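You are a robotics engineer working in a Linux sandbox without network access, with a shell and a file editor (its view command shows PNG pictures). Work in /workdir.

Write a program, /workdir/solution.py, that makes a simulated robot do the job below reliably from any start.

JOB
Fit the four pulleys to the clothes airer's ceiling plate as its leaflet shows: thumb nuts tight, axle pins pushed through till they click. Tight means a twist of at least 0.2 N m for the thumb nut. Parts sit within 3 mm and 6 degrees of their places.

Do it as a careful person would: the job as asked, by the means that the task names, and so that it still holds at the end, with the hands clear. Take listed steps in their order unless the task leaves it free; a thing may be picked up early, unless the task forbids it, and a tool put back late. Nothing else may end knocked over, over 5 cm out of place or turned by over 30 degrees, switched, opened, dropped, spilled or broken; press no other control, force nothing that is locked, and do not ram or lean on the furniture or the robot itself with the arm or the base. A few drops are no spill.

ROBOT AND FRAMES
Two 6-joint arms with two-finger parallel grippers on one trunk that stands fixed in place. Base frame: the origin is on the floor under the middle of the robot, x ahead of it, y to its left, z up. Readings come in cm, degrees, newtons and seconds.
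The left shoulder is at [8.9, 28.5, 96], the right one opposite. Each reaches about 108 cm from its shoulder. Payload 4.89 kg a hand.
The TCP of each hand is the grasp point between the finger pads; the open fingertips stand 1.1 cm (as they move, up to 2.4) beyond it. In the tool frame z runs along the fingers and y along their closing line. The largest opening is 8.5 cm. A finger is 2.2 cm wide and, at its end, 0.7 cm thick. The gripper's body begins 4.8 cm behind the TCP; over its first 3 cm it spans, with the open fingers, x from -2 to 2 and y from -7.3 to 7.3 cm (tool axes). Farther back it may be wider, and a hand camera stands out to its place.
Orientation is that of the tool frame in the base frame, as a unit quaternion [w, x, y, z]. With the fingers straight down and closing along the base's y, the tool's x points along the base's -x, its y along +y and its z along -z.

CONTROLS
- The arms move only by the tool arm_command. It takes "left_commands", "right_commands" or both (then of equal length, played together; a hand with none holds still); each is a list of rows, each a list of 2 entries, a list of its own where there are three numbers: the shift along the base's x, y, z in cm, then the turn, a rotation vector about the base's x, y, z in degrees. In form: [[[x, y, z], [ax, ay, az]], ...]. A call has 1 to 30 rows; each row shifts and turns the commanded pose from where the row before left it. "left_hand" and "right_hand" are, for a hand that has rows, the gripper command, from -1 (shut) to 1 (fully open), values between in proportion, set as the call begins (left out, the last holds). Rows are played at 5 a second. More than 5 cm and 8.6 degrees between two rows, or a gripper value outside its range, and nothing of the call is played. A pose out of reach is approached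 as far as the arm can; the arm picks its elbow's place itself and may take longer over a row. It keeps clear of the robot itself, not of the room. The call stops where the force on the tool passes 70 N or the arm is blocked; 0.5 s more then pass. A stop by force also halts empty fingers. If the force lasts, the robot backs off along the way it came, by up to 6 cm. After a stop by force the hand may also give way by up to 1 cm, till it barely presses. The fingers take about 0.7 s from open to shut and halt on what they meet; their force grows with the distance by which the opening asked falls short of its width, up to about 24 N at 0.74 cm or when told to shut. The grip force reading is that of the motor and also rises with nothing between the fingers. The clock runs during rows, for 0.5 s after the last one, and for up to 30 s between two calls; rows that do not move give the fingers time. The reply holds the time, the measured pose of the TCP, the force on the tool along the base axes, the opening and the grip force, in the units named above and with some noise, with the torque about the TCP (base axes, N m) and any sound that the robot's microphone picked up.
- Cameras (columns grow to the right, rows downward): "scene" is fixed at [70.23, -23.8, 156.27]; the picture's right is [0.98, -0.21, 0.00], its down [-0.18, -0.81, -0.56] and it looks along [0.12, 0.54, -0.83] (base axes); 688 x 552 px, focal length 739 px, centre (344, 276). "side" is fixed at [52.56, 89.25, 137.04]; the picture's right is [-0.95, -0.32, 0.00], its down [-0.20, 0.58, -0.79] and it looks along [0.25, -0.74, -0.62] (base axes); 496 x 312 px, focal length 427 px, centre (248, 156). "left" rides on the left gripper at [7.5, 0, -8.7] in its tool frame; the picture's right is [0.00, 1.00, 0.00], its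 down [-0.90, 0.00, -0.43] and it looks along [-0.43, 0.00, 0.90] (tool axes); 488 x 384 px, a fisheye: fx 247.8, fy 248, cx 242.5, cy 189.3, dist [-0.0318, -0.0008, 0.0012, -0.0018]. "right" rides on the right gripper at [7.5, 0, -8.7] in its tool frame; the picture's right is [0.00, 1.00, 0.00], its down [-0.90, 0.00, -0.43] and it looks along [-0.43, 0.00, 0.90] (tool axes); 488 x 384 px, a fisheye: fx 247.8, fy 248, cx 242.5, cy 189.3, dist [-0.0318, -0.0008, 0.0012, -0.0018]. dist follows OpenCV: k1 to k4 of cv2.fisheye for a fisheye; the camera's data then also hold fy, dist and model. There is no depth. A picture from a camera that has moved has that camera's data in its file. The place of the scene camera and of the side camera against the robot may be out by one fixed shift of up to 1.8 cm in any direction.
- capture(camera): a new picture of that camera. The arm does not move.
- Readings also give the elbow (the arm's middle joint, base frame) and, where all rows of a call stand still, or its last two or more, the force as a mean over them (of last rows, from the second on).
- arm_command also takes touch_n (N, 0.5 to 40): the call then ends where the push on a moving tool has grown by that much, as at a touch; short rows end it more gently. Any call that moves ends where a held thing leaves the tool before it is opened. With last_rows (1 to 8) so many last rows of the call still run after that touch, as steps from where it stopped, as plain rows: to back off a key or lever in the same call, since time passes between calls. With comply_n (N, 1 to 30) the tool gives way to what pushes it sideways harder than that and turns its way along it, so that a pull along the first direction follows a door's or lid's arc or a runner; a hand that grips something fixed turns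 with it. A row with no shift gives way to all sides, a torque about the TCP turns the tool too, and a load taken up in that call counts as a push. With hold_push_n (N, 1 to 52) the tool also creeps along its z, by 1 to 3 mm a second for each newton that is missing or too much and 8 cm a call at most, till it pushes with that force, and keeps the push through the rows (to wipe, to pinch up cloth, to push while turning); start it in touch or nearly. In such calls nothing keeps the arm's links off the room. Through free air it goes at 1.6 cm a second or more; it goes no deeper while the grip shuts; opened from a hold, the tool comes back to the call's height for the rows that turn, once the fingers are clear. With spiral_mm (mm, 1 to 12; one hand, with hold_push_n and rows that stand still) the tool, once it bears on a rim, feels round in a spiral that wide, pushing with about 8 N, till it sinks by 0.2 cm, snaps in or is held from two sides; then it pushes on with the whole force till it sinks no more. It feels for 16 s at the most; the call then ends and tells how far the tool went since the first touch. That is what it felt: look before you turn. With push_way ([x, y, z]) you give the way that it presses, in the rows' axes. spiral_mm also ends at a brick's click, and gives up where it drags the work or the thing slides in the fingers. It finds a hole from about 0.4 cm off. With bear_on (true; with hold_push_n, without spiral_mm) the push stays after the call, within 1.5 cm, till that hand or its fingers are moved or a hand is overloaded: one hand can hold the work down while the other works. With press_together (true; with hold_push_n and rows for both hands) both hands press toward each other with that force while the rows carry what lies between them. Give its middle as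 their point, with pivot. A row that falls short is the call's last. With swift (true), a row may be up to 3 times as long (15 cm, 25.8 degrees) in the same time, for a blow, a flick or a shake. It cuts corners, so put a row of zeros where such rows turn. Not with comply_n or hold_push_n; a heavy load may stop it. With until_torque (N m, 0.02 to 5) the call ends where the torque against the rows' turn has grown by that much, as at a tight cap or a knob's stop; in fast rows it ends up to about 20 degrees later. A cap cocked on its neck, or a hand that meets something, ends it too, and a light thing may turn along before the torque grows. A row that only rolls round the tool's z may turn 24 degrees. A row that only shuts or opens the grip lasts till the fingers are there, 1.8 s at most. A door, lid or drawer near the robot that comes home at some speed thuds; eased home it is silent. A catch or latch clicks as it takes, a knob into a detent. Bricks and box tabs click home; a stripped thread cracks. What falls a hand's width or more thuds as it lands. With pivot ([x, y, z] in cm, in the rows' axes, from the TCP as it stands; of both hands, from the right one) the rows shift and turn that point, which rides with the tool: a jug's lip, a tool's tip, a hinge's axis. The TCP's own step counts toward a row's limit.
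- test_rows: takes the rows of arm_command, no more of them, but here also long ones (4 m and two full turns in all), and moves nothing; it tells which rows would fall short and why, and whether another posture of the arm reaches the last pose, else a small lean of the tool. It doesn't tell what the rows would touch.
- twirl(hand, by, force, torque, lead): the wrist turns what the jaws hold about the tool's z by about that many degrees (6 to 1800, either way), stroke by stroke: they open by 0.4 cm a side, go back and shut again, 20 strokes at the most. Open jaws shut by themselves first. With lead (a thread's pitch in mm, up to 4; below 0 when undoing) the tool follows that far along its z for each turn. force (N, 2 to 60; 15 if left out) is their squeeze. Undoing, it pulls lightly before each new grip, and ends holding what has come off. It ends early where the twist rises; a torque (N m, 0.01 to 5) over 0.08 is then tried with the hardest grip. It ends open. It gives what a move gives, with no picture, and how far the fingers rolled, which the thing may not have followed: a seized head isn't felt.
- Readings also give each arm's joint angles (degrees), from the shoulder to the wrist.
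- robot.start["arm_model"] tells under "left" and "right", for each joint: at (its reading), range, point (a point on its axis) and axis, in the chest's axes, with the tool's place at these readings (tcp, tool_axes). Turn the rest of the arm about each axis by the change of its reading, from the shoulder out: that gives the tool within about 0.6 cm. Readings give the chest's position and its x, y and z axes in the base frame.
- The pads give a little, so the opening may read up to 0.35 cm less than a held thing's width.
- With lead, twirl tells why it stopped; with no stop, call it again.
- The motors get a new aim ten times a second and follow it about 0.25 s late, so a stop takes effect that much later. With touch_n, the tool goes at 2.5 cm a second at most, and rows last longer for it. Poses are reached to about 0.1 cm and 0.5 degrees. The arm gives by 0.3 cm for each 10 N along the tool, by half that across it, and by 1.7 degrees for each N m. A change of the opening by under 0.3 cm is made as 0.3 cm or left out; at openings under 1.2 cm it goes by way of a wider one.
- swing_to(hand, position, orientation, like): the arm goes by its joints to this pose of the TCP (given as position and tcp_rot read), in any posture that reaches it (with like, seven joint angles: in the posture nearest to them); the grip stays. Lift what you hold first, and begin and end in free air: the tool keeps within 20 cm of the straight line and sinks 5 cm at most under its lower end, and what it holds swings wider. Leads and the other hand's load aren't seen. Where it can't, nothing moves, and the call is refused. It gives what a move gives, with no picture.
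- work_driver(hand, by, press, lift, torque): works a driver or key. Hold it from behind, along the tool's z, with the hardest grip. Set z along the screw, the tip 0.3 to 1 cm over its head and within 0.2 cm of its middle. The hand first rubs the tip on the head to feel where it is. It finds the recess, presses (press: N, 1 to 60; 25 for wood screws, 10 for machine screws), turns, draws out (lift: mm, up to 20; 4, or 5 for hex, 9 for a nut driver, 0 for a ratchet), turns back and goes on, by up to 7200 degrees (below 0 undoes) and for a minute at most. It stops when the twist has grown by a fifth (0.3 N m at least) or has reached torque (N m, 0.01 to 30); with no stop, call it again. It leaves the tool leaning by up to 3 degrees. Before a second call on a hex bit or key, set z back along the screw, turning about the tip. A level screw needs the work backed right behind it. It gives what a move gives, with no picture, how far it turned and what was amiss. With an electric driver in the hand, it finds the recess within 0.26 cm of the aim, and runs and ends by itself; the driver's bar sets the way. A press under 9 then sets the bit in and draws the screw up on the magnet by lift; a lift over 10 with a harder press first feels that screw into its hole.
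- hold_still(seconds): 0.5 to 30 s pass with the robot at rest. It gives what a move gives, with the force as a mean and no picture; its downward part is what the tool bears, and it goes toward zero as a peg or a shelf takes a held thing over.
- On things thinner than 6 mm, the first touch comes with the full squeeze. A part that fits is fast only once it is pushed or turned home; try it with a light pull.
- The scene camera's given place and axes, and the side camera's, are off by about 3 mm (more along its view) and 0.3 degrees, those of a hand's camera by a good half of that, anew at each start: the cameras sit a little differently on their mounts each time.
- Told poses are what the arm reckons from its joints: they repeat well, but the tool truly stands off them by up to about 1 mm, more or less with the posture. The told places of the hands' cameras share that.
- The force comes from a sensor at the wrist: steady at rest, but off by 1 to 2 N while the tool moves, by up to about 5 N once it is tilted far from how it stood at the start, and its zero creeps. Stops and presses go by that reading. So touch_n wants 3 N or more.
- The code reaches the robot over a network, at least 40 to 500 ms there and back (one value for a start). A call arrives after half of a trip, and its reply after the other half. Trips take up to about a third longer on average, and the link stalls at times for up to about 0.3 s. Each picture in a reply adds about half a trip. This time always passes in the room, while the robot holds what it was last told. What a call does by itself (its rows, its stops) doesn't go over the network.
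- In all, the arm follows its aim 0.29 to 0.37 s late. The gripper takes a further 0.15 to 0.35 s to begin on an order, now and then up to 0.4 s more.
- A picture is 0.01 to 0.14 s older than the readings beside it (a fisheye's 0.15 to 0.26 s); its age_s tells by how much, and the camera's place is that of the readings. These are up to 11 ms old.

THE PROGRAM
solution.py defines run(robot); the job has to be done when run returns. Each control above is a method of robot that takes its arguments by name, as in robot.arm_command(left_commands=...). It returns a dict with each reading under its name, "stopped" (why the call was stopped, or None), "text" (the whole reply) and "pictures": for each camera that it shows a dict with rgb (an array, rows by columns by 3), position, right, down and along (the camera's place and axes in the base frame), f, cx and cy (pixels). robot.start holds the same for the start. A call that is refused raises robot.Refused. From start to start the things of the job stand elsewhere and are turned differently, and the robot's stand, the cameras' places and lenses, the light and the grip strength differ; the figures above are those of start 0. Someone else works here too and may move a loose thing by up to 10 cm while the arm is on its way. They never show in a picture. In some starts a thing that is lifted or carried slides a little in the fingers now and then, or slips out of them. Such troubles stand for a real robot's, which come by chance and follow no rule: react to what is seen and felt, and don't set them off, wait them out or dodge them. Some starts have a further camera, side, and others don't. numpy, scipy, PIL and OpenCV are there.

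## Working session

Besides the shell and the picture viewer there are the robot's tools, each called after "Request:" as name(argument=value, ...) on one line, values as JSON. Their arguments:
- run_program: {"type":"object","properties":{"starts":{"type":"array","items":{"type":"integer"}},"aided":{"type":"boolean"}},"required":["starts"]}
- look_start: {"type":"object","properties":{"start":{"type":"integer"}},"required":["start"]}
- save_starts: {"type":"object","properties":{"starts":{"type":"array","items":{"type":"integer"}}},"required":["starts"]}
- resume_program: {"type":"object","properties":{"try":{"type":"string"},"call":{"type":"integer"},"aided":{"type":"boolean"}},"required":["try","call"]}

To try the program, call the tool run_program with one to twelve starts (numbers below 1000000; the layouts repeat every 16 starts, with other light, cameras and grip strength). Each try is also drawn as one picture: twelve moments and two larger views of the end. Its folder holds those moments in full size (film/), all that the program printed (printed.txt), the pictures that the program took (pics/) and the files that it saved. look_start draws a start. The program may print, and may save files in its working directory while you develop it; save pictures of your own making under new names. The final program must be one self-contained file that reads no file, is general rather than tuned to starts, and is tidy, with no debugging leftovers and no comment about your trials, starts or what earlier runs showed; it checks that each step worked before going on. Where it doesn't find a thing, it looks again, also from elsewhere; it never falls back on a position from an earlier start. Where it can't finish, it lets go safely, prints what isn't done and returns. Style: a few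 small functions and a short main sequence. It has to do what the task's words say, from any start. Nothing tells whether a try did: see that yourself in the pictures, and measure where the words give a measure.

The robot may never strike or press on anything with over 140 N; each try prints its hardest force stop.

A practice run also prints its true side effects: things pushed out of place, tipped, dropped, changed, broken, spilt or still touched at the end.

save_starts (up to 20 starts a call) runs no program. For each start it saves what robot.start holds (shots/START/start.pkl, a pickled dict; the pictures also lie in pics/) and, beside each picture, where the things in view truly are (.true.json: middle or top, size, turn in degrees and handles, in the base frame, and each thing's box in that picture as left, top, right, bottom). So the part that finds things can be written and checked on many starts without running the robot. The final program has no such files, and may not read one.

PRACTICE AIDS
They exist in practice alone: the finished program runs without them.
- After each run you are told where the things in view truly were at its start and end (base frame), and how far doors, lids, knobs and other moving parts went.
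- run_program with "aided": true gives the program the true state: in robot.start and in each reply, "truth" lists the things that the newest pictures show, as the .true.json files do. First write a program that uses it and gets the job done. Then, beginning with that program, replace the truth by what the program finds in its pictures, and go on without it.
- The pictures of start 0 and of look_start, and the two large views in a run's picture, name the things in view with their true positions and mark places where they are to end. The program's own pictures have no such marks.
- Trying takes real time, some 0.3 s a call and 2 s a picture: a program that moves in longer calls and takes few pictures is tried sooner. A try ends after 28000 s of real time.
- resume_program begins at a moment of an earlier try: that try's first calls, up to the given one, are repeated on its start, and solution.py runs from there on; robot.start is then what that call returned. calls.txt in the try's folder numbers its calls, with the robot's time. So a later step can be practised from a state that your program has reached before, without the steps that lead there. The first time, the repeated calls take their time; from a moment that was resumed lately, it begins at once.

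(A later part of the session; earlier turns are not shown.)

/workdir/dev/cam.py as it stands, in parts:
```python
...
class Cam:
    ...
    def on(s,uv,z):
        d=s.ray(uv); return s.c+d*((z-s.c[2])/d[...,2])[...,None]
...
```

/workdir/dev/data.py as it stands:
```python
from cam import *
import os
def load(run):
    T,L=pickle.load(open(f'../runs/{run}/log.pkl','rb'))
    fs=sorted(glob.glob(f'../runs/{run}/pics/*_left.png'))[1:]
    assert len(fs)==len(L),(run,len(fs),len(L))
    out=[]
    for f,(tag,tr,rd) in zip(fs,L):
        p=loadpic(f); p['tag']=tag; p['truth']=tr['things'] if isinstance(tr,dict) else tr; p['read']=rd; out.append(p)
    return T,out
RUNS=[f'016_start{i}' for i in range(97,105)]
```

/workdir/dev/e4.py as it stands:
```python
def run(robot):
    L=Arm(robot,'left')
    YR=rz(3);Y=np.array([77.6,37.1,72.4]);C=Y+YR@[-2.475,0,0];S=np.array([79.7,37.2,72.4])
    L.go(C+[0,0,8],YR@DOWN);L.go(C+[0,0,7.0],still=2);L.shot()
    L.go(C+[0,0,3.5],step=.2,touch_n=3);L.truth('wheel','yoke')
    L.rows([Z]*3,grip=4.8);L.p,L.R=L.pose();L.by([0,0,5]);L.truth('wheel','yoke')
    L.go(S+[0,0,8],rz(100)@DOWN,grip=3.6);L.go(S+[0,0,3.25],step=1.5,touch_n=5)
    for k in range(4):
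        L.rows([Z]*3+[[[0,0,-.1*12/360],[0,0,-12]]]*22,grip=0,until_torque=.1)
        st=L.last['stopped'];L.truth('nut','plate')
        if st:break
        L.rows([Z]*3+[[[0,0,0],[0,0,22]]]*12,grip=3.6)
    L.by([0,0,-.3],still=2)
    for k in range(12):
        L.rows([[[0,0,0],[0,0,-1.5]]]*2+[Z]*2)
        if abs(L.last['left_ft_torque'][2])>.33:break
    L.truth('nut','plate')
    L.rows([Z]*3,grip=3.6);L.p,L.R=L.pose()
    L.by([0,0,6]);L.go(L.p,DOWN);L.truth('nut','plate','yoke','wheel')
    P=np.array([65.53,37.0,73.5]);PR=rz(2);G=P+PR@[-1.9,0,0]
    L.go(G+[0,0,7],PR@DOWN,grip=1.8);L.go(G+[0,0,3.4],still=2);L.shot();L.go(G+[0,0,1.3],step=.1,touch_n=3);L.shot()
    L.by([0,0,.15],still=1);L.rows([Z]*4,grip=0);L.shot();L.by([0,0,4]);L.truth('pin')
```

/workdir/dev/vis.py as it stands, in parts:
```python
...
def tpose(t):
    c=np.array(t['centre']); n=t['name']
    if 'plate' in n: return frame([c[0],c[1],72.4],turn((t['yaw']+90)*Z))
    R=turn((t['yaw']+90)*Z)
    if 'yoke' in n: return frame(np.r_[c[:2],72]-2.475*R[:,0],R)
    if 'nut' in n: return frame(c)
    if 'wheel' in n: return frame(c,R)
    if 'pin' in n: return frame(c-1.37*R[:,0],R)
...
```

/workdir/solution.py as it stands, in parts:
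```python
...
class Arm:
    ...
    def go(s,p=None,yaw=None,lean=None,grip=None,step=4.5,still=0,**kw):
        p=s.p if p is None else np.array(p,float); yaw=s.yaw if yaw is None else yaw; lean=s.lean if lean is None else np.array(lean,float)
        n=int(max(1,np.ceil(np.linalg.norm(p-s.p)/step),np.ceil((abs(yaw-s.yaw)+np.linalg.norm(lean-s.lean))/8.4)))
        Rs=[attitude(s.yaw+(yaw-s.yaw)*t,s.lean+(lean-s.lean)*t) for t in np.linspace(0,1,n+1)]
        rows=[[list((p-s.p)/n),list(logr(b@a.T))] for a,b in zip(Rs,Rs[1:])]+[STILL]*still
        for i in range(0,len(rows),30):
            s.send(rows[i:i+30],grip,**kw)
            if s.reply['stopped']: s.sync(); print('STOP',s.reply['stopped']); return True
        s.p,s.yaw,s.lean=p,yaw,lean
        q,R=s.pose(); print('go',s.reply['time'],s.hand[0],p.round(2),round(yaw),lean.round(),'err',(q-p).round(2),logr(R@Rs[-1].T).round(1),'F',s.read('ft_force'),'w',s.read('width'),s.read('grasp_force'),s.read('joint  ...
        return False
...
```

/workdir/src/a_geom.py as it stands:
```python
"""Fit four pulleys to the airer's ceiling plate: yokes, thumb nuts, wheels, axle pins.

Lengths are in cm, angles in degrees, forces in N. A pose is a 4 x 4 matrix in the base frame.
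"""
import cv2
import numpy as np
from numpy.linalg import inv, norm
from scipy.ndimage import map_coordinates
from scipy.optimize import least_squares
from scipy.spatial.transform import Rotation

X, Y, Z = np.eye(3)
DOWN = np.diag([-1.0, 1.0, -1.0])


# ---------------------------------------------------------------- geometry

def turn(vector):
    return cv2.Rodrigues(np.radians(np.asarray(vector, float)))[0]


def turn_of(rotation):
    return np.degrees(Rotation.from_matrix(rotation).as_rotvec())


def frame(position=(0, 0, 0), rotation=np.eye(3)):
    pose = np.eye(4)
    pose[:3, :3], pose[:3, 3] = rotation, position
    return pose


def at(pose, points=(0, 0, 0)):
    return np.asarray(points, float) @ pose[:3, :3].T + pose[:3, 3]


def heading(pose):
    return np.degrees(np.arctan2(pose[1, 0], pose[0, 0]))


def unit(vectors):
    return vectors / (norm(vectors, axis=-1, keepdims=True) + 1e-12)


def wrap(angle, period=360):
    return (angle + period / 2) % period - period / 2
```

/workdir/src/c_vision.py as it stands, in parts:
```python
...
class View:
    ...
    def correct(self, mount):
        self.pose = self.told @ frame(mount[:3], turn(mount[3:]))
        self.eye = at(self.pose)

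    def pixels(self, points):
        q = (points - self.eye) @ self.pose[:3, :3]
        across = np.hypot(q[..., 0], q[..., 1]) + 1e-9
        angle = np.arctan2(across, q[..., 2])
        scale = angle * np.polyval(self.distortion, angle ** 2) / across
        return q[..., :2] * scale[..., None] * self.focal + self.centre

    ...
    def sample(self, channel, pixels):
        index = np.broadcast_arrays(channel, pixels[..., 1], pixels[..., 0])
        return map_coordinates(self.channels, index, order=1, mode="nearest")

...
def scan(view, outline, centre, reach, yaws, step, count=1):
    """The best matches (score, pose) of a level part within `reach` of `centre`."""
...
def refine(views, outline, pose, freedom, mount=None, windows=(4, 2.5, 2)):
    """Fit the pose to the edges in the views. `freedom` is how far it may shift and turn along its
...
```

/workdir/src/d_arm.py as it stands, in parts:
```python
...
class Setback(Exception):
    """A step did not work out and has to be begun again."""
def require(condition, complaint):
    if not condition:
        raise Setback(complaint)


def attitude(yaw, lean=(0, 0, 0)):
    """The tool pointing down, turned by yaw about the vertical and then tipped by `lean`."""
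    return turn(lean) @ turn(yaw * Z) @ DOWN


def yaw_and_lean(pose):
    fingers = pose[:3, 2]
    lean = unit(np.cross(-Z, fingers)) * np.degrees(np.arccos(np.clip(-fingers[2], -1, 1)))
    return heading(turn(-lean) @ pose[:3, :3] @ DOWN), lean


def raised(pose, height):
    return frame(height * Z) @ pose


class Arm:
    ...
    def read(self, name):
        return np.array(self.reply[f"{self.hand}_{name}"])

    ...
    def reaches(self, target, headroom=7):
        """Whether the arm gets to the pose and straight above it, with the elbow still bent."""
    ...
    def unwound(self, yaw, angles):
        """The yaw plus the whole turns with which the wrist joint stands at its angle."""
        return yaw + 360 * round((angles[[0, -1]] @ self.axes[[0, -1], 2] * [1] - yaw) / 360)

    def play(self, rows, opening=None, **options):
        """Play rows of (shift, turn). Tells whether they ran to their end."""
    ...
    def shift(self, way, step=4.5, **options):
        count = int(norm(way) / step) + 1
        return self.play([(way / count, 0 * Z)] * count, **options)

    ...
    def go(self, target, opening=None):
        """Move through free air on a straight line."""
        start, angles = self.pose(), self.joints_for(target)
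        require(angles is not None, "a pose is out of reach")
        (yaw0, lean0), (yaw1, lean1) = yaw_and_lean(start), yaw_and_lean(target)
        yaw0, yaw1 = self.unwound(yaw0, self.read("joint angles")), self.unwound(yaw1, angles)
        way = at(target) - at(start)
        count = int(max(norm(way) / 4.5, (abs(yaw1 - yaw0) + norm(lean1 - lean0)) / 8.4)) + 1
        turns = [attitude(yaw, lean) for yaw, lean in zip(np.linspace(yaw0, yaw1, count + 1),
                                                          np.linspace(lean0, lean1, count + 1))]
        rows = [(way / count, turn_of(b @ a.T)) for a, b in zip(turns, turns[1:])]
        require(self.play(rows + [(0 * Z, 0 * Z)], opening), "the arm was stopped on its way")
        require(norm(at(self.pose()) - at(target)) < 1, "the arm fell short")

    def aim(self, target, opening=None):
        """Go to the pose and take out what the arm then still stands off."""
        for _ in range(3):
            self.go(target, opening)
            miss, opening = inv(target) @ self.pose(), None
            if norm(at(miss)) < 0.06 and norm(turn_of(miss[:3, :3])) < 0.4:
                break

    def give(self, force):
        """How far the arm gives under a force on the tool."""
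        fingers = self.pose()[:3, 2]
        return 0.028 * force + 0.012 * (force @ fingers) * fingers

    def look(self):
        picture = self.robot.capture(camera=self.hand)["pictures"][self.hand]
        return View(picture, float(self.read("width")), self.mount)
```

```bash
cd /workdir/src; sed -i 's/ \* \[1\] - yaw/ - yaw/' d_arm.py; sed -i 's/^import cv2$/from typing import Callable, NamedTuple\n\nimport cv2/' a_geom.py; cat > e_bench.py <<'E'

# ---------------------------------------------------------------- the things on the bench

class Part(NamedTuple):
    name: str
    outline: Callable
    height: float    # of its origin above the bench, as it is laid out
    period: int      # it looks the same again after this turn about the vertical; 0: after any
    width: float     # between the fingers
    opening: float   # of the fingers on their way to it
    tips: tuple      # where the fingertips take it, in its own frame
    home: tuple      # of its origin, in the frame of a fitted yoke


YOKE = Part("yoke", yoke_outline, 0.0, 360, 3.0, 4.2, (0, 0, 1.4), (0, 0, 0))
NUT = Part("thumb nut", nut_outline, 0.7, 0, 2.56, 3.9, (0, 0, -0.25), (4.6, 0, 1.6))
WHEEL = Part("wheel", wheel_outline, 2.4, 180, 3.7, 4.8, (0, 0, -0.6), (0, 0, 2.5))
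PIN = Part("axle pin", pin_outline, 1.5, 360, 1.38, 2.2, (-0.3, 0, -0.47), (-1.75, 0, 2.56))
PARTS = YOKE, NUT, WHEEL, PIN
STATIONS = 10.8, 3.6, -3.6, -10.8   # along the plate, from the robot's left to its right
PLATE_THICKNESS = 0.4
BENCH = np.array([80.0, 22.0, 72.0])   # rough middle of the area that is searched
LOOKOUTS = [((-8, 14, 24), 0, 0), ((8, 8, 20), 0, 15), ((8, -12, 20), -15, 25), ((-4, -8, 23), 0, 5),
            ((-12, -14, 20), -20, 0), ((-14, 4, 18), 0, 0), ((6, 18, 18), 0, 10), ((2, -2, 16), 0, 15)]


class Bench:
    """Where the plate and the loose parts were last seen."""

    def __init__(self):
        self.plate = None
        self.loose = {part: [] for part in PARTS}
        self.laid_out = {}

    def level(self):
        return self.plate[2, 3] - PLATE_THICKNESS

    def along(self, x, left, z=0.0):
        """A point of the plate: x toward the studs, `left` toward the robot's left."""
        return at(self.plate, [x, left * np.sign(self.plate[1, 1]), z])

    def station(self, left):
        return frame(self.along(-2.25, left), self.plate[:3, :3])

    def home(self, part, left):
        pose = self.station(left) @ frame(part.home)
        return pose if part.period == 360 else frame(at(pose), turn(wrap(heading(pose), 180) * Z))

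    def find_plate(self, view):
        """Bring the plate's pose up to date. Tells how far it has moved."""
        before, freedom = self.plate, [0.5, 0.5, 0.03, 0, 0, 2]
        pose, quality = refine([view], plate_outline, before, freedom)
        if quality < 0.7:
            yaws = heading(before) + np.arange(-60, 60, 2)
            pose = scan(view, plate_outline, at(before), 14, yaws, 0.3)[0][1]
            pose, quality = refine([view], plate_outline, pose, freedom, windows=(8, 4, 2))
        log('plate', at(pose), heading(pose), quality)  # dev
        require(quality > 0.55, "the plate is not to be seen")
        pose[2, 3], self.plate = before[2, 3], pose
        return max(norm(at(pose, end * Y) - at(before, end * Y)) for end in (-11, 11))

    def spot(self, views, part, centre, reach):
        """Poses of the loose parts of one kind in the views, the clearest first."""
        centre = np.r_[centre[:2], self.level() + part.height]
        yaws = np.arange(-part.period / 2, part.period / 2 + 1, 10)
        matches, poses = [], []
        for view in views:
            for score, pose in scan(view, part.outline, centre, reach, yaws, 0.2, 8):
                if score > 0.45:
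                    window = np.clip(80 / norm(view.eye - at(pose)), 2.5, 5)
                    pose, quality = refine([view], part.outline, pose, [0.5, 0.5, 0, 0, 0, 8],
                                           windows=(window, 2.5, 2))
                    matches.append((score + quality, pose))
        taken = [at(self.home(part, left)) for left in STATIONS]
        for merit, pose in sorted(matches, key=lambda match: -match[0]):
            if merit > 1.4 and all(norm(middle(part, pose) - place) > 2.4 for place in taken):
                taken.append(middle(part, pose))
                poses.append(pose)
                log('  spot', part.name, at(pose), heading(pose), merit)  # dev
        return poses

    def clearance(self, point, but=None):
        """How far a point of the bench is from the nearest part or rack."""
        yokes = self.loose[YOKE] + [self.station(left) for left in STATIONS]
        discs = [(at(pose, x * X), 2.0) for pose in yokes if pose is not but for x in (0, 2.3, 4.6)]
        discs += [(at(pose), 1.3) for pose in self.loose[NUT] if pose is not but]
        discs += [(middle(part, pose), 3.3) for part in (WHEEL, PIN) for pose in self.laid_out[part]]
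        return min(norm((point - centre)[:2]) - radius for centre, radius in discs)


def middle(part, pose):
    return at(pose, (part is PIN) * 1.35 * X)


def look_around(arm, lookouts):
    views = []
    for offset, yaw, pitch in lookouts:
        arm.go(frame(BENCH + offset, turn(yaw * Z) @ turn(-pitch * Y) @ DOWN), 8.5)
        views.append(arm.look())
    return views


def calibrate(arm, bench, views):
    """Find the plate, and with it how the hand's camera sits and which side the studs are on."""
    yaws, centre = np.arange(-90, 90, 3), BENCH + PLATE_THICKNESS * Z
    matches = [(*scan(view, plate_outline, centre, 25, yaws, 0.4)[0], view) for view in views]
    _, plate, view = max(matches, key=lambda match: match[0])
    plate, quality = refine([view], plate_outline, plate, [1, 1, 2, 0, 0, 3], windows=(6, 3, 2))
    require(quality > 0.7, "the plate is not to be seen")
    close = []
    for offset, yaw, pitch in (((0, -8, 7), 70, 0), ((0, 0, 7), 0, 22), ((0, 8, 7), -70, 0),
                               ((2, 0, 12), 0, 0)):
        arm.go(plate @ frame(offset, turn(yaw * Z) @ turn(-pitch * Y) @ DOWN))
        close.append(arm.look())
    plate, quality = refine(close, plate_outline, plate, [1, 1, 1, 0, 0, 2], arm.mount, (6, 3, 2, 2))
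    require(quality > 0.85, "the plate has moved")
    studs = np.array([[2.35 + x, left + y, z] for left in STATIONS for z in (0, 0.7, 1.4)
                      for x in (-0.3, 0, 0.3) for y in (-0.3, 0, 0.3)])
    ways = [plate, plate @ frame(rotation=turn(180 * Z))]
    contrast = [close[-1].sample(GREY, close[-1].pixels(at(way, studs))).reshape(4, -1).std(1).sum()
                for way in ways]
    bench.plate = ways[int(np.argmax(contrast))]
    log('calibrated', at(bench.plate), heading(bench.plate), quality, arm.mount, np.array(contrast))  # dev
    for view in views:
        view.correct(arm.mount)


def survey(arm, bench):
    views = look_around(arm, LOOKOUTS[:4])
    calibrate(arm, bench, views)
    for part in PARTS:
        bench.loose[part] = bench.spot(views, part, BENCH, 36)[:4]
        bench.laid_out[part] = list(bench.loose[part])

E
cat > f_handle.py <<'E'

# ---------------------------------------------------------------- fetching and carrying

FINGER = 2.3   # how far the fingertips stand beyond the TCP
PARKED = {"left": frame((55, 40, 100), DOWN), "right": frame((38, -26, 100), DOWN)}


def grip_pose(part, pose, yaw, pitch):
    """The tool's pose for taking a part, turned by yaw and tipped forward by pitch."""
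    rotation = pose[:3, :3] @ turn(yaw * Z) @ turn(-pitch * Y) @ DOWN
    rise = 0.6 * np.cos(np.radians(pitch)) + 1.1 * abs(np.sin(np.radians(pitch)))
    return frame(at(pose, part.tips) + rise * Z - (FINGER - 0.6) * rotation[:, 2], rotation)


def finger_room(bench, part, pose, yaw):
    side = turn(yaw * Z) @ Y * (part.opening / 2 + 0.35)
    return min(bench.clearance(at(pose, s * side), but=pose) for s in (-1, 1)) - 1.1


def grips(arm, bench, part, pose, steepest):
    """The reachable ways to take a part, the most upright first, each with the part's pose."""
    outward = np.degrees(np.arctan2(*(at(pose) - arm.pivots[0])[1::-1]))
    for pitch in range(0, steepest + 1, 5):
        if part is NUT:
            yaws = [outward - heading(pose) + off for off in (0, 20, -20, 40, -40, 65, -65, 90)]
            yaws.sort(key=lambda yaw: -min(finger_room(bench, part, pose, yaw), 0.3))
            yaws = [yaw for yaw in yaws if finger_room(bench, part, pose, yaw) > 0] or yaws[:1]
            ways = [(pose @ frame(rotation=turn(yaw * Z)), 0) for yaw in yaws]
        else:
            ways = [(pose, 0), (pose, 180)]
        for facing, yaw in ways:
            forward = pitch * np.sign(np.cos(np.radians(heading(facing) + yaw - outward)))
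            if forward > 30:
                yaw, forward = yaw + 180, -forward
            grip = grip_pose(part, facing, yaw, forward)
            if arm.reaches(grip):
                yield grip, facing


def plan_grip(arm, bench, part, pose, goal, steepest=30):
    """A grip with which the arm gets the part to the goal, and the part's pose in the hand."""
    for grip, facing in grips(arm, bench, part, pose, steepest):
        held = inv(grip) @ facing
        if goal is None or arm.reaches(goal @ inv(held)):
            return grip, held
    return None


def look_closely(arm, bench, part, pose, plan):
    """Look from above till the part is seen where the hand waits. Gives its pose and the plan."""
    for _ in range(4):
        way = plan(pose)
        require(way, f"the {part.name} is out of reach")
        arm.go(raised(way[0], 7), 7)
        seen = bench.spot([arm.look()], part, at(pose), 12)
        others = [other for other in bench.loose[part] if other is not pose]
        seen = [new for new in seen if all(norm(at(new) - at(other)) > 1.5 for other in others)]
        bench.loose[part] = others
        require(seen, f"the {part.name} is gone")
        before, pose = pose, min(seen, key=lambda new: norm(at(new) - at(pose)))
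        others.append(pose)
        change = inv(before) @ pose
        if norm(at(change)) < 1 and (part is NUT or abs(wrap(heading(change), part.period)) < 8):
            way = plan(pose)
            require(way, f"the {part.name} is out of reach")
            return pose, way
    raise Setback(f"the {part.name} does not stay in its place")


def take(arm, bench, part, pose, plan):
    """Pick a loose part up. Gives its pose in the hand and the pose that it was taken from."""
    pose, (grip, held) = look_closely(arm, bench, part, pose, plan)
    arm.aim(raised(grip, 3), part.opening)
    arm.shift(-3 * Z, step=0.5, touch_n=6)
    log('take', part.name, at(grip), at(arm.pose()) - at(grip), arm.read('ft_force'))  # dev
    require(arm.pose()[2, 3] - grip[2, 3] < 0.3, f"the fingers met something beside the {part.name}")
    width = arm.grip(0)
    require(abs(width - part.width) < 0.3, f"the fingers missed the {part.name}")
    source = grip @ held
    held = inv(arm.pose()) @ source
    held[1, 3] = 0
    bench.loose[part] = [other for other in bench.loose[part] if other is not pose]
    truth(arm, part, held, 'gripped')  # dev
    arm.shift(7 * Z, step=2.5)
    return held, source


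def check_held(arm, view, part, held):
    """The part's pose in the hand as the view shows it."""
    require(abs(arm.read("width") - part.width) < 0.3, f"the {part.name} slipped out")
    pose, quality = refine([view], part.outline, arm.pose() @ held, [0.2, 0.1, 0, 0, 0, 0.3])
    slid = at(inv(arm.pose() @ held) @ pose)
    log('held', part.name, slid, quality)  # dev
    truth(arm, part, held, 'held')  # dev
    return inv(arm.pose()) @ pose if quality > 0.5 else held


def lower(arm, target, height):
    """Lower what the hand holds onto its seat, giving way sideways. Tells how far short it stays."""
    arm.aim(raised(target, height))
    unloaded = arm.read("ft_force")
    arm.shift(-(height + 0.15) * Z, step=0.25, touch_n=4)
    for _ in range(6):
        log('  lower', at(arm.pose()) - at(target), arm.read('ft_force') - unloaded, arm.reply['stopped'])  # dev
        if arm.pose()[2, 3] - target[2, 3] < 0.12:
            break
        arm.shift(arm.give(arm.read("ft_force") - unloaded - 6 * Z))
    return arm.pose()[2, 3] - target[2, 3]


def let_go(arm, opening):
    arm.grip(opening)
    arm.shift(7 * Z, step=2.5)


def set_down(arm, bench, part, held, pose):
    arm.go(raised(pose @ inv(held), 7))
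    arm.go(raised(pose @ inv(held), 1.5))
    arm.shift(-1.7 * Z, step=0.3, touch_n=4)
    let_go(arm, part.opening)
    bench.loose[part].append(pose)


def bring_near(left, right, bench, part, pose, goal):
    """Move a part that the left hand cannot carry to the goal to a free place where it can."""
    corners = [at(bench.plate, [x, y, 0]) for x in (-4.5, 4.5) for y in (-15.5, 15.5)]
    known = corners + [at(other) for poses in bench.laid_out.values() for other in poses]
    area = cv2.convexHull(np.float32(known)[:, :2])
    steps = sorted((x * X + y * Y for x in range(-30, 31, 2) for y in range(-30, 31, 2)), key=norm)
    for place in (frame(step) @ pose for step in steps):
        body = [at(place, x * X) for x in ((0, 4.6) if part is YOKE else (0,))]
        if (all(cv2.pointPolygonTest(area, point[:2], True) > -1.5 and bench.clearance(point, pose) > 3.2
                and (abs(at(inv(bench.plate), point)[:2]) > [6.5, 17.5]).any() for point in body)
                and plan_grip(left, bench, part, place, goal, 20)):
            break
    else:
        raise Setback(f"there is no free place for the {part.name}")
    for arm, steepest in ((left, 35), (right, 55), (left, 50)):
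        if plan_grip(arm, bench, part, pose, None, steepest):
            break
    if arm is right:
        left.go(PARKED["left"])
    held, source = take(arm, bench, part, pose,
                        lambda seen: plan_grip(arm, bench, part, seen, None, steepest))
    set_down(arm, bench, part, held, frame(at(place), source[:3, :3]))
    if arm is right:
        right.go(raised(right.pose(), 8))
        right.go(PARKED["right"])


def fetch(left, right, bench, part, goal):
    """Take the loose part that is nearest to the goal into the left hand."""
    for lookouts in (LOOKOUTS[:4], LOOKOUTS[4:]):
        if not bench.loose[part]:
            bench.loose[part] = bench.spot(look_around(left, lookouts), part, BENCH, 36)[:4]
    require(bench.loose[part], f"no loose {part.name} is to be found")

    def plan(pose):
        return plan_grip(left, bench, part, pose, goal)

    poses = sorted(bench.loose[part], key=lambda pose: norm(at(pose) - at(goal)))
    pose = next((pose for pose in poses if plan(pose)), None)
    if pose is None:
        bring_near(left, right, bench, part, poses[0], goal)
        pose = bench.loose[part][-1]
    return take(left, bench, part, pose, plan)

E
cat > g_job.py <<'E'

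# ---------------------------------------------------------------- the steps of the leaflet

def hover(arm, bench, part, held, place, height):
    """Hold the part over `place()`, and see the plate and the part anew from there."""
    for _ in range(3):
        arm.go(raised(place() @ inv(held), 7))
        arm.go(raised(place() @ inv(held), height))
        view = arm.look()
        if bench.find_plate(view) < 1:
            return check_held(arm, view, part, held)
        arm.shift(4 * Z)
    raise Setback("the plate does not stay in its place")


def put_on(left, right, bench, part, station):
    """Put a yoke, a nut or a wheel in its place from above."""
    held, source = fetch(left, right, bench, part, bench.home(part, station))
    approach = {YOKE: 1.9, NUT: 1.1, WHEEL: 3.0}[part]
    held = hover(left, bench, part, held, lambda: bench.home(part, station), approach + 1.5)
    short = lower(left, bench.home(part, station) @ inv(held), approach)
    if short > 0.25:
        left.shift(7 * Z, step=2.5)
        set_down(left, bench, part, held, source)
        raise Setback(f"the {part.name} did not go down into its place")
    let_go(left, part.opening)
    moved = bench.find_plate(left.look())
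    truth(left, part, None, 'placed', bench.home(part, station))  # dev
    require(moved < 0.6, f"the plate moved under the {part.name}")


def over_nut(bench, station, yaw):
    """The tool's pose for turning a nut, with the fingertips clear of the yoke's foot."""
    return frame(at(bench.station(station), [4.6, 0, 2.9]), attitude(yaw))


def grip_nut(arm, pose):
    arm.aim(raised(pose, 2), 3.7)
    arm.shift(-2 * Z, step=0.5, touch_n=6)
    require(arm.pose()[2, 3] - pose[2, 3] < 0.3, "the fingers met something beside the thumb nut")
    require(abs(arm.grip(0) - NUT.width) < 0.3, "there is no thumb nut on the stud")


def roll(arm, angle, per_row, sink=0.0, **options):
    count = int(abs(angle) / per_row) + 1
    return arm.play([(-sink / count * Z, angle / count * Z)] * count, **options)


def run_down(arm, bench, station):
    """Spin the nut clockwise down its stud till it bears on the yoke."""
    pose = raised(over_nut(bench, station, 0), 0.15)
    arm.go(raised(pose, 4), 3.7)
    grip_nut(arm, pose)
    turned = 0
    for _ in range(14):
        stroke = arm.read("joint angles")[-1] + 162
        free = roll(arm, -stroke, 23 if turned < 1500 else 12, stroke / 3600 + 0.1 * (turned == 0),
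                    until_torque=0.1)
        turned += stroke
        log('  stroke', turned, free, at(arm.pose()) - at(pose), arm.read('ft_force'), arm.read('ft_torque'))  # dev
        arm.grip(3.7)
        if not free and turned > 720:
            arm.shift(6 * Z)
            truth(arm, NUT, None, 'run down', bench.home(NUT, station))  # dev
            return
        back = 162 - arm.read("joint angles")[-1]
        arm.play([((at(pose) - at(arm.pose())) / 15, back / 15 * Z)] * 15)
        require(abs(arm.grip(0) - NUT.width) < 0.3, "there is no thumb nut on the stud")
    raise Setback("the thumb nut does not run down")


def tighten(arm, bench, station):
    """Twist the nut tight, with the hand's camera turned away from the hand that holds the plate."""
    arm.go(raised(over_nut(bench, station, -60), 5), 3.7)
    bench.find_plate(arm.look())
    pose = over_nut(bench, station, -60)
    grip_nut(arm, pose)
    for _ in range(24):
        unloaded = arm.read("ft_torque")[2]
        roll(arm, -60, 4, until_torque=0.33)
        twist = arm.read("ft_torque")[2] - unloaded
        log('  twist', twist, arm.reply['stopped'], yaw_and_lean(arm.pose())[0], arm.read('ft_force'))  # dev
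        truth(arm, NUT, None, 'twisted', bench.home(NUT, station))  # dev
        arm.grip(3.7)
        if twist > 0.26:
            arm.shift(5 * Z)
            return
        arm.go(pose)
        arm.grip(0)
    raise Setback("the thumb nut does not get tight")


def hold_plate(arm, bench, x, left, bearing):
    """Press the plate down with the shut fingers, leaning away from the other hand."""
    poses = []
    for yaw, pitch in ((bearing, 30), (bearing, 35), (bearing - 20, 35), (bearing - 35, 35)):
        rotation = turn(yaw * Z) @ turn(-pitch * Y) @ DOWN
        poses.append(frame(bench.along(x, left) - rotation @ [1.1, 0, 2.37], rotation))
    pose = next((pose for pose in poses if arm.reaches(pose)), poses[-1])
    arm.go(raised(pose, 7), 0)
    arm.aim(raised(pose, 0.8))
    unloaded = arm.read("ft_force")
    arm.shift(-1.3 * Z, step=0.25, touch_n=5)
    log('hold', at(arm.pose()) - at(pose), arm.read('ft_force') - unloaded)  # dev
    require(abs(arm.pose()[2, 3] - pose[2, 3]) < 0.3, "the right hand did not come down on the plate")
    for push in (20, 40, 40, 40):
        arm.shift(arm.give(arm.read("ft_force") - unloaded - push * Z), step=0.25)
        log('  hold', at(arm.pose()) - at(pose), arm.read('ft_force') - unloaded)  # dev


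def lift_off(arm):
    arm.shift(8 * Z, step=2)


def slide_in(arm, target):
    """Feed the pin along its axis, giving way sideways. Tells how far short of the target it stays."""
    axis = target[:3, :3] @ np.linalg.solve(target[:3, :3], X)
    return axis


def insert_pin(left, right, bench, station):
    held, source = fetch(left, right, bench, PIN, bench.home(PIN, station))
    held = check_held(left, left.look(), PIN, held)

    def place():
        """Home, but drawn back clear of the cheek and rolled away from the right hand."""
        return bench.home(PIN, station) @ frame(-3.1 * X, turn(-20 * np.sign(bench.plate[0, 0]) * X))

    left.go(raised(place() @ inv(held), 7))
    left.go(raised(place() @ inv(held), 3))
    bench.find_plate(left.look())
    truth(left, PIN, held, 'hover')  # dev
    left.aim(place() @ inv(held))
    axis, unloaded = bench.plate[:3, 0], left.read("ft_force")
    for _ in range(16):
        short = (at(bench.home(PIN, station)) - at(left.pose() @ held)) @ axis
        force = left.read("ft_force") - unloaded
        log('  pin', short, force @ bench.plate[:3, :3], at(inv(bench.home(PIN, station)) @ left.pose() @ held))  # dev
        if short < 0.6 or -force @ axis > 14:
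            break
        left.shift(0.25 * axis + 0.7 * left.give(force - force @ axis * axis), step=0.13)
    if short > 1.25:
        left.go(place() @ inv(held))
        left.shift(7 * Z)
        set_down(left, bench, PIN, held, source)
        raise Setback("the axle pin did not go through")
    left.shift(left.give(force))
    left.grip(PIN.opening)
    left.shift(-5 * left.pose()[:3, 2])
    truth(left, PIN, None, 'inserted', bench.home(PIN, station))  # dev


def click_pin(arm, bench, station):
    """Squeeze the pin home between one finger on its head and one on the far cheek."""
    def pose(gap):
        yoke = bench.station(station)
        rotation = yoke[:3, :3] @ turn(-8 * Y) @ turn(-90 * np.sign(yoke[0, 0]) * Z) @ DOWN
        return frame(at(yoke, [1.05 - gap / 2, 0, 2.81]) - 2.2 * rotation[:, 2], rotation)

    arm.go(raised(pose(4.8), 5), 5.7)
    bench.find_plate(arm.look())
    arm.aim(raised(pose(4.8), 2))
    arm.shift(-2 * Z, step=0.5, touch_n=6)
    require(arm.pose()[2, 3] - pose(4.8)[2, 3] < 0.3, "the fingers met something beside the axle pin")
    heard = ""
    for before, gap, opening in ((4.8, 4.5, 4.5), (4.5, 4.0, 4.0), (4.0, 3.7, 0), (3.7, 3.6, 0)):
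        arm.play([((at(pose(gap)) - at(pose(before))) / 2, 0 * Z)] * 2 + [(0 * Z, 0 * Z)], opening)
        heard += arm.reply["text"]
        log('  squeeze', arm.read('width'), arm.read('grasp_force'), arm.read('ft_force'), 'heard' in arm.reply['text'] and arm.reply['text'].split('heard')[1][:30])  # dev
    width = arm.read("width")
    let_go(arm, 5.2)
    truth(arm, PIN, None, 'clicked', bench.home(PIN, station))  # dev
    require(3.3 < width < 3.8, "the axle pin did not click home")


# ---------------------------------------------------------------- main sequence

def persist(arm, step, *arguments):
    """Do a step; after a setback, let go, draw back and begin it again."""
    for tries_left in range(4, -1, -1):
        try:
            return step(*arguments)
        except Setback as setback:
            log('SETBACK', step.__name__, setback, arm.reply['stopped'])  # dev
            let_go(arm, arm.read("width") + 1)
            if not tries_left:
                raise


def assemble(left, right):
    bench = Bench()
    right.go(PARKED["right"], 0)
    persist(left, survey, left, bench)
    for station in STATIONS:
        persist(left, put_on, left, right, bench, YOKE, station)
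    for station in STATIONS:
        persist(left, put_on, left, right, bench, NUT, station)
        persist(left, run_down, left, bench, station)
    left.go(raised(over_nut(bench, STATIONS[0], -60), 8))
    bench.find_plate(left.look())
    persist(right, hold_plate, right, bench, -3.3, -14.9, 90)
    for station in STATIONS:
        persist(left, tighten, left, bench, station)
    lift_off(right)
    right.go(PARKED["right"])
    for station in STATIONS:
        persist(left, put_on, left, right, bench, WHEEL, station)
    for stations, spot in ((STATIONS[:2], (3.5, -7.2, 65)), (STATIONS[2:], (3.3, -14.9, 90))):
        left.go(raised(over_nut(bench, STATIONS[0], 0), 8))
        bench.find_plate(left.look())
        persist(right, hold_plate, right, bench, *spot)
        for station in stations:
            persist(left, insert_pin, left, right, bench, station)
            persist(left, click_pin, left, bench, station)
        lift_off(right)
    right.go(PARKED["right"])
    left.go(PARKED["left"])


def run(robot):
    dev_start(robot)  # dev
    left, right = Arm(robot, "left"), Arm(robot, "right")
    try:
        assemble(left, right)
    except (Setback, robot.Refused) as setback:
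        print("Not finished:", setback)
    dev_end(robot)  # dev
E
cat > z_dev.py <<'E'


# DEV-ONLY
DEV = {}
np.set_printoptions(suppress=True, linewidth=200, precision=2)
def log(*a):
    t = DEV.get('time', 0)
    s = ' '.join(f'{x:.2f}' if isinstance(x, (float, np.floating)) else str(x)[:110] for x in a)
    with open('log.txt', 'a') as f: f.write(f"{t:7.1f} #{DEV.get('n', 0):4d} {s}\n")
    if a[0] == 'SETBACK': DEV['set'].append(f"{t:.0f} {s[8:70]}")
def dev_start(robot):
    DEV.update(robot=robot, n=0, set=[], truth=None)
    for name in ('arm_command', 'capture'):
        def wrapped(f=getattr(robot, name), **k):
            r = f(**k); DEV['n'] += 1; DEV['time'] = r.get('time', DEV.get('time', 0))
            if r.get('truth') is not None and 'pictures' in r and r['pictures']: DEV['truth'] = r['truth']
            t = r.get('text', '')
            if 'heard' in t: log('   HEARD', t.split('heard')[1].split('\n')[0][:60])
            if r.get('stopped') and 'as was asked' not in r['stopped'] and 'amount asked' not in r['stopped']: log('   STOPPED', r['stopped'][:110], r['stopped'][110:220])
            return r
        setattr(robot, name, wrapped)
def dev_end(robot):
    print('END', DEV['time'], DEV['set'])
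def truth(arm, part, held, tag, home=None):
    if 'truth' not in DEV['robot'].start: return
    if tag not in ('held', 'placed', 'hover'): DEV['robot'].capture(camera=arm.hand)
    T = DEV['truth']; T = T['things'] if isinstance(T, dict) else T
    ref = arm.pose() @ held if home is None else home
    off = {YOKE: [2.475, 0, 1.7], PIN: [1.37, 0, 0]}.get(part, [0, 0, 0])
    c = [t for t in T if part.name in t['name']]
    if not c: return log('   TRUE', tag, 'none')
    t = min(c, key=lambda t: norm(at(ref, off) - t['centre']))
    log('   TRUE', tag, part.name, at(inv(ref), t['centre']) - off, 'yaw', t['yaw'] if part is NUT else wrap(t['yaw'] + 90 - heading(ref), 180), 'tilt', t['tilt'], t['foot_top_z'])
E
cat > ../build.sh <<'E'
#!/bin/sh
# dev: with logging; final: without
cd /workdir/src
if [ "$1" = final ]; then cat [a-g]_*.py | grep -v '  # dev$' > ../solution.py; else cat [a-g]_*.py z_dev.py $2 > ../solution.py; fi
python -m pyflakes ../solution.py 2>/dev/null; python -c "import ast;ast.parse(open('/workdir/solution.py').read())"
E
chmod +x ../build.sh; python - <<'E'
s=open('g_job.py').read()
a=s.index('def slide_in'); b=s.index('def insert_pin'); open('g_job.py','w').write(s[:a]+s[b:])
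E
../build.sh; cd ../dev; cat > t8.py <<'E'
from vis import *
for f in ('d_arm','e_bench','f_handle','g_job'): exec(open(f'/workdir/src/{f}.py').read())
M=pickle.load(open('mounts.pkl','rb')); LG=[]
def log(*a): LG.append(a)
class R: pass
for r in RUNS:
    T,P=load(r); mount,pl=M[r]; b=Bench(); b.plate=pl if '101' not in r else pl@frame(rotation=turn(180*Z))
    V=[view(p,mount) for p in P if p['tag']=='survey']; out=[]
    for part in PARTS:
        LG.clear(); b.loose[part]=b.spot(V,part,BENCH,36); b.laid_out[part]=b.loose[part][:4]
        tr=[tpose(t) for t in T if part.name in t['name']]
        out.append(' '.join(f"{l[4]:.2f}{'' if min(norm(l[2]-at(t)) for t in tr)<.8 else '!'}" for l in LG))
    print(r[-3:],' | '.join(out)); out=[]
    for part,tag in zip(PARTS,('yoke','nut','wheel','pin')):
        b.loose[part]=b.loose[part][:4]
        for p in [p for p in P if p['tag']==tag][:2]:
            v=view(p,mount); tr=[tpose(t) for t in T if part.name in t['name']]; t=min(tr,key=lambda t:norm(v.pixels(at(t))-[242,180]))
            LG.clear(); b.spot([v],part,at(t),12)
            out.append(' '.join(f"{l[4]:.2f}{'*' if norm(l[2]-at(t))<.3 else '' if min(norm(l[2]-at(t)) for t in tr)<.8 else '!'}" for l in LG))
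    print('     ',' | '.join(out))
    rb=R(); rb.start=pickle.load(open(f'../shots/{int(r[9:])%16}/start.pkl','rb')); L=Arm(rb,'left'); out=[]; t0=time.time()
    for part in PARTS:
        for pose in b.loose[part]:
            w=plan_grip(L,b,part,pose,b.home(part,-10.8))
            out.append('None' if w is None else '%d/%d'%(yaw_and_lean(w[0])[0],round(norm(yaw_and_lean(w[0])[1]))))
    print('     ',out,round(time.time()-t0,1))
E
python t8.py
```

```text
t97 1.89 1.83 1.78 1.74 | 1.79 1.76 1.73 1.72 | 1.81 1.76 1.74 1.63 | 1.82 1.82 1.82 1.81! 1.57! 1.47!
      1.73* | 1.73* | 1.74! | 1.82 1.71* | 1.75 1.73* 1.73 1.70 | 1.49* 1.49 | 1.83* 1.48! | 1.87*
      ['-11/0', '-35/0', '0/0', '-2/0', '-21/0', '-30/0', '-23/10', '-32/0', '2/0', '0/0', '0/0', '3/0', '1/0', '6/0', '4/0', '1/0'] 0.3
t98 1.87 1.84 1.77 1.74 | 1.86 1.82 1.74 1.72 | 1.85 1.83 1.80 1.78 | 1.86! 1.85 1.77 1.75 1.56!
      1.76* 1.53 | 1.84* 1.46 | 1.73* | 1.81* | 1.84* 1.83 1.76 1.68 | 1.90* 1.78 1.70 1.49 | 1.74* 1.57 1.57 | 1.87* 1.63 1.61! 1.53
      ['-9/0', '7/15', '12/0', '3/5', '-20/0', '-27/0', '-32/0', '-26/25', '5/0', '8/0', '6/0', '4/0', '-1/0', '-2/0', '0/0', '-1/0'] 0.8
t99 1.83 1.79 1.78 1.71 | 1.84 1.82 1.81 1.80 | 1.86 1.82 1.81 1.73 | 1.90! 1.90 1.89 1.84 1.55! 1.54! 1.49!
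      1.79* 1.55 | 1.74* | 1.92 1.88 1.81 1.78* | 1.85 1.85 1.78* | 1.89 1.84* 1.72 1.56 | 1.85 1.84* 1.60 1.47 | 1.84* 1.54! 1.52! | 1.92* 1.69 1.64!
      ['-7/0', '1/10', '13/0', '-10/15', '-31/0', '-33/0', '-27/0', '-29/0', '-1/0', '1/0', '-6/5', '-1/0', '6/0', '8/0', '10/0', '7/0'] 0.3
100 1.93 1.77 1.76 1.74 | 1.84 1.83 1.82 1.80 | 1.91 1.89 1.84 1.79 | 1.89! 1.88 1.88 1.88 1.59!
      1.78* | 1.64* | 1.89 1.83* 1.81 1.68 | 1.88 1.86* | 1.92 1.90 1.72 1.71* | 1.58* 1.55 1.50 | 1.88* 1.57 1.42! | 1.86* 1.62! 1.51
      ['19/5', '4/0', '0/0', '8/0', '-31/0', '-33/0', '-35/0', '-30/0', '-7/0', '-5/0', '-9/0', '-7/0', '-13/0', '-15/0', '-15/0', '-16/0'] 0.2
101 1.93 1.88 1.83 1.74 | 1.88 1.77 1.75 1.68 | 1.86 1.84 1.82 1.81 | 1.87 1.84! 1.82 1.79 1.40!
      1.83* | 1.67* | 1.87 1.74* | 1.85 1.68* | 1.89 1.83 1.70* 1.62 | 1.60* 1.51 1.44 | 1.86* | 1.63*
      ['-9/0', '-17/0', '3/0', '-13/0', '-28/0', '-35/0', '-25/30', 'None', '-4/0', '-3/0', '-6/0', '-2/0', '-4/0', '-4/0', '-5/0', '-3/0'] 1.4
102 1.83 1.80 1.80 1.75 | 1.97 1.84 1.83 1.80 | 1.81 1.76 1.67 1.67 | 1.90 1.89 1.87! 1.85
      1.80 1.74* | 1.58* | 1.89 1.80* | 1.72* | 1.81 1.76 1.73* 1.72 | 1.71* 1.64 1.51 | 1.90* 1.41! | 1.93* 1.55!
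      ['0/0', '-5/0', '-3/0', '12/0', '-3/0', '-24/0', '-25/0', '-34/0', '-12/0', '0/0', '-14/0', '-2/0', '-9/0', '-7/0', '-10/0', '-8/0'] 0.2
103 1.87 1.85 1.81 1.75 | 1.87 1.84 1.82 1.81 | 1.75 1.73 1.71 1.52 | 1.70 1.58! 1.55 1.55! 1.52!
      1.71* | 1.74 1.70* | 1.68* | 1.69* 1.66 | 1.81 1.81 1.72* 1.66 | 1.81 1.74* 1.57 | 1.91* 1.42! | 1.91* 1.43! 1.40!
      ['-11/0', '-23/0', '27/0', '13/0', '-35/0', '-19/0', '-23/0', '-21/0', '0/0', '-2/0', '0/0', '-4/0', '4/0', '90/0', '3/0', '0/0'] 0.1
104 1.87 1.85 1.82 1.81 | 1.91 1.82 1.81 1.79 | 1.87 1.86 1.85 1.62 | 1.85 1.80! 1.76 1.75
      1.78 1.63* | 1.75* | 1.93 1.88* | 1.83 1.79* | 1.93 1.91 1.76* 1.62 | 1.86* 1.68 1.66 1.63 | 1.67* 1.49 | 1.69*
      ['9/0', '3/0', '16/0', '34/0', '2/0', '-19/0', '-34/0', '-32/0', '0/0', '1/0', '2/0', '6/0', '3/0', '0/0', '4/0', '4/0'] 0.1
```

Request:
run_program(starts=[208,213,210], aided=true)

```text
start 208: the program ran to its end; ended at 1382 s after 971 calls; force stops 0; side effects: none; picture: runs/017_start208/film.png
truly, at the start (base frame, cm): ceiling plate middle [78.5, 26.3, 72.9], turned -86.0 degrees; pulley yoke middle [93.1, 42.5, 73.7], turned -67.0 degrees; pulley wheel middle [69.9, 47.8, 74.4], turned -92.0 degrees; pulley yoke middle [94.8, 31.6, 73.7], turned -120.0 degrees; pulley wheel middle [74.9, 47.6, 74.4], turned -92.0 degrees; pulley yoke middle [93.7, 24.6, 73.7], turned -96.0 degrees; pulley wheel middle [79.9, 47.4, 74.4], turned -92.0 degrees; pulley yoke middle [97.0, 17.8, 73.7], turned -110.0 degrees; pulley wheel middle [84.9, 47.3, 74.4], turned -92.0 degrees; thumb nut middle [88.0, 10.5, 72.7], turned 164.0 degrees; axle pin middle [65.4, 37.0, 73.5], turned -88.0 degrees; thumb nut middle [102.0, 10.6, 72.7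], turned -117.0 degrees; axle pin middle [65.5, 32.0, 73.5], turned -88.0 degrees; thumb nut middle [69.7, 6.0, 72.7], turned -36.0 degrees; axle pin middle [65.7, 27.0, 73.5], turned -88.0 degrees; thumb nut middle [75.6, 6.5, 72.7], turned 133.0 degrees
truly, at the end (base frame, cm): ceiling plate middle [77.9, 27.0, 72.9], turned -85.0 degrees; pulley yoke middle [77.1, 37.9, 74.1], turned -85.0 degrees; pulley wheel middle [69.9, 47.8, 74.4], turned -92.0 degrees; pulley yoke middle [79.1, 16.3, 74.1], turned -85.0 degrees; pulley wheel middle [74.9, 47.6, 74.4], turned -92.0 degrees; pulley yoke middle [77.8, 30.7, 74.1], turned -85.0 degrees; pulley wheel middle [79.9, 47.4, 74.4], turned -92.0 degrees; pulley yoke middle [78.4, 23.5, 74.1], turned -85.0 degrees; pulley wheel middle [84.9, 47.3, 74.4], turned -92.0 degrees; thumb nut middle [79.1, 38.0, 73.4], turned 161.0 degrees; axle pin middle [65.4, 37.0, 73.5], turned -88.0 degrees; thumb nut middle [81.2, 16.5, 73.4], turned -98.0 degrees; axle pin middle [65.5, 32.0, 73.5], turned -88.0 degrees; thumb nut middle [80.5, 23.7, 73.4], turned -2.0 degrees; axle pin middle [65.7, 27.0, 73.5], turned -88.0 degrees; thumb nut middle [79.8, 30.9, 73.4], turned 165.0 degrees
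Not finished: the thumb nut does not get tight
END 1381.6 ['772 tighten the thumb nut does not get tight None', '925 tighten the thumb nut does not get tight None', '1079 tighten the thumb nut does not get tight None', '1230 tighten the thumb nut does not get tight None', '1379 tighten the thumb nut does not get tight None']

start 213: the program crashed; ended at 480 s after 243 calls; force stops 0; side effects: none; picture: runs/017_start213/film.png
truly, at the start (base frame, cm): ceiling plate middle [81.1, 11.6, 72.9], turned 92.0 degrees; pulley yoke middle [96.4, 28.0, 73.7], turned -108.0 degrees; pulley wheel middle [72.7, 40.9, 74.4], turned -95.0 degrees; pulley yoke middle [82.1, 32.5, 73.7], turned -100.0 degrees; pulley wheel middle [77.6, 40.4, 74.4], turned -95.0 degrees; pulley yoke middle [93.5, 12.8, 73.7], turned -104.0 degrees; pulley wheel middle [82.6, 40.0, 74.4], turned -95.0 degrees; pulley yoke middle [92.7, 7.2, 73.7], turned -87.0 degrees; pulley wheel middle [87.6, 39.5, 74.4], turned -95.0 degrees; thumb nut middle [67.7, -2.0, 72.7], turned -20.0 degrees; axle pin middle [69.5, 31.9, 73.5], turned -93.0 degrees; thumb nut middle [68.4, 8.8, 72.7], turned -176.0 degrees; axle pin middle [69.2, 26.9, 73.5], turned -93.0 degrees; thumb nut middle [104.6, -3.9, 72.7], turned -136.0 degrees; axle pin middle [68.9, 21.9, 73.5], turned -93.0 degrees; thumb nut middle [98.5, -2.6, 72.7], turned 134.0 degrees
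truly, at the end (base frame, cm): ceiling plate middle [80.9, 11.8, 72.9], turned 92.0 degrees; pulley yoke middle [81.2, 1.0, 74.1], turned 92.0 degrees; pulley wheel middle [72.7, 40.9, 74.4], turned -95.0 degrees; pulley yoke middle [80.4, 22.6, 74.1], turned 92.0 degrees; pulley wheel middle [77.6, 40.4, 74.4], turned -95.0 degrees; pulley yoke middle [80.7, 15.4, 74.1], turned 92.0 degrees; pulley wheel middle [82.6, 40.0, 74.4], turned -95.0 degrees; pulley yoke middle [80.9, 8.2, 74.1], turned 92.0 degrees; pulley wheel middle [87.6, 39.5, 74.4], turned -95.0 degrees; thumb nut middle [78.5, 15.3, 73.9], turned -143.0 degrees; axle pin middle [69.5, 31.9, 73.5], turned -93.0 degrees; thumb nut middle [78.3, 22.5, 73.4], turned -147.0 degrees; axle pin middle [69.2, 26.9, 73.5], turned -93.0 degrees; thumb nut middle [104.6, -3.9, 72.7], turned -136.0 degrees; axle pin middle [68.9, 21.9, 73.5], turned -93.0 degrees; thumb nut middle [78.8, 8.1, 73.4], turned 151.0 degrees
Traceback (most recent call last):
  File "solution.py", line 924, in run
    assemble(left, right)
    ~~~~~~~~^^^^^^^^^^^^^
  File "solution.py", line 897, in assemble
    persist(left, put_on, left, right, bench, NUT, station)
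    ~~~~~~~^^^^^^^^^^^^^^^^^^^^^^^^^^^^^^^^^^^^^^^^^^^^^^^^
  File "solution.py", line 882, in persist
    return step(*arguments)
  File "solution.py", line 724, in put_on
    held, source = fetch(left, right, bench, part, bench.home(part, station))
                   ~~~~~^^^^^^^^^^^^^^^^^^^^^^^^^^^^^^^^^^^^^^^^^^^^^^^^^^^^^
  File "solution.py", line 703, in fetch
    bring_near(left, right, bench, part, poses[0], goal)
    ~~~~~~~~~~^^^^^^^^^^^^^^^^^^^^^^^^^^^^^^^^^^^^^^^^^^
  File "solution.py", line 667, in bring_near
    area = cv2.convexHull(np.float32(known)[:, :2])
cv2.error: OpenCV(4.12.0) /io/opencv/modules/imgproc/src/convhull.cpp:143: error: (-215:Assertion failed) total >= 0 && (depth == CV_32F || depth == CV_32S) in function 'convexHull'

start 210: the program ran to its end; ended at 1438 s after 944 calls; force stops 0; side effects: none; picture: runs/017_start210/film.png
truly, at the start (base frame, cm): ceiling plate middle [82.5, 18.5, 72.9], turned -89.0 degrees; pulley yoke middle [95.8, 26.5, 73.7], turned -99.0 degrees; pulley wheel middle [70.7, 38.9, 74.4], turned -83.0 degrees; pulley yoke middle [93.9, 19.7, 73.7], turned -77.0 degrees; pulley wheel middle [75.7, 39.6, 74.4], turned -83.0 degrees; pulley yoke middle [94.9, 12.6, 73.7], turned -86.0 degrees; pulley wheel middle [80.7, 40.2, 74.4], turned -83.0 degrees; pulley yoke middle [97.4, 4.6, 73.7], turned -81.0 degrees; pulley wheel middle [85.6, 40.9, 74.4], turned -83.0 degrees; thumb nut middle [72.3, -0.2, 72.7], turned 32.0 degrees; axle pin middle [68.1, 25.0, 73.5], turned -90.0 degrees; thumb nut middle [62.0, 13.3, 72.7], turned -133.0 degrees; axle pin middle [68.1, 20.0, 73.5], turned -90.0 degrees; thumb nut middle [96.4, -2.3, 72.7], turned 19.0 degrees; axle pin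 middle [68.1, 15.0, 73.5], turned -90.0 degrees; thumb nut middle [74.4, 16.8, 72.7], turned -71.0 degrees
truly, at the end (base frame, cm): ceiling plate middle [82.7, 19.0, 72.9], turned -90.0 degrees; pulley yoke middle [82.9, 29.9, 74.1], turned -90.0 degrees; pulley wheel middle [70.7, 38.9, 74.4], turned -83.0 degrees; pulley yoke middle [82.9, 22.7, 74.1], turned -90.0 degrees; pulley wheel middle [75.7, 39.6, 74.4], turned -83.0 degrees; pulley yoke middle [82.9, 15.4, 74.1], turned -90.0 degrees; pulley wheel middle [80.7, 40.2, 74.4], turned -83.0 degrees; pulley yoke middle [82.9, 8.2, 74.1], turned -91.0 degrees; pulley wheel middle [85.6, 40.9, 74.4], turned -83.0 degrees; thumb nut middle [85.0, 15.4, 73.4], turned 61.0 degrees; axle pin middle [68.1, 25.0, 73.5], turned -90.0 degrees; thumb nut middle [85.0, 22.6, 73.4], turned -108.0 degrees; axle pin middle [68.1, 20.0, 73.5], turned -90.0 degrees; thumb nut middle [84.9, 8.2, 73.4], turned 41.0 degrees; axle pin middle [68.1, 15.0, 73.5], turned -90.0 degrees; thumb nut middle [85.0, 29.8, 73.4], turned -79.0 degrees
Not finished: the thumb nut does not get tight
END 1437.5 ['813 tighten the thumb nut does not get tight None', '970 tighten the thumb nut does not get tight None', '1129 tighten the thumb nut does not get tight None', '1282 tighten the thumb nut does not get tight None', '1434 tighten the thumb nut does not get tight None']
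```

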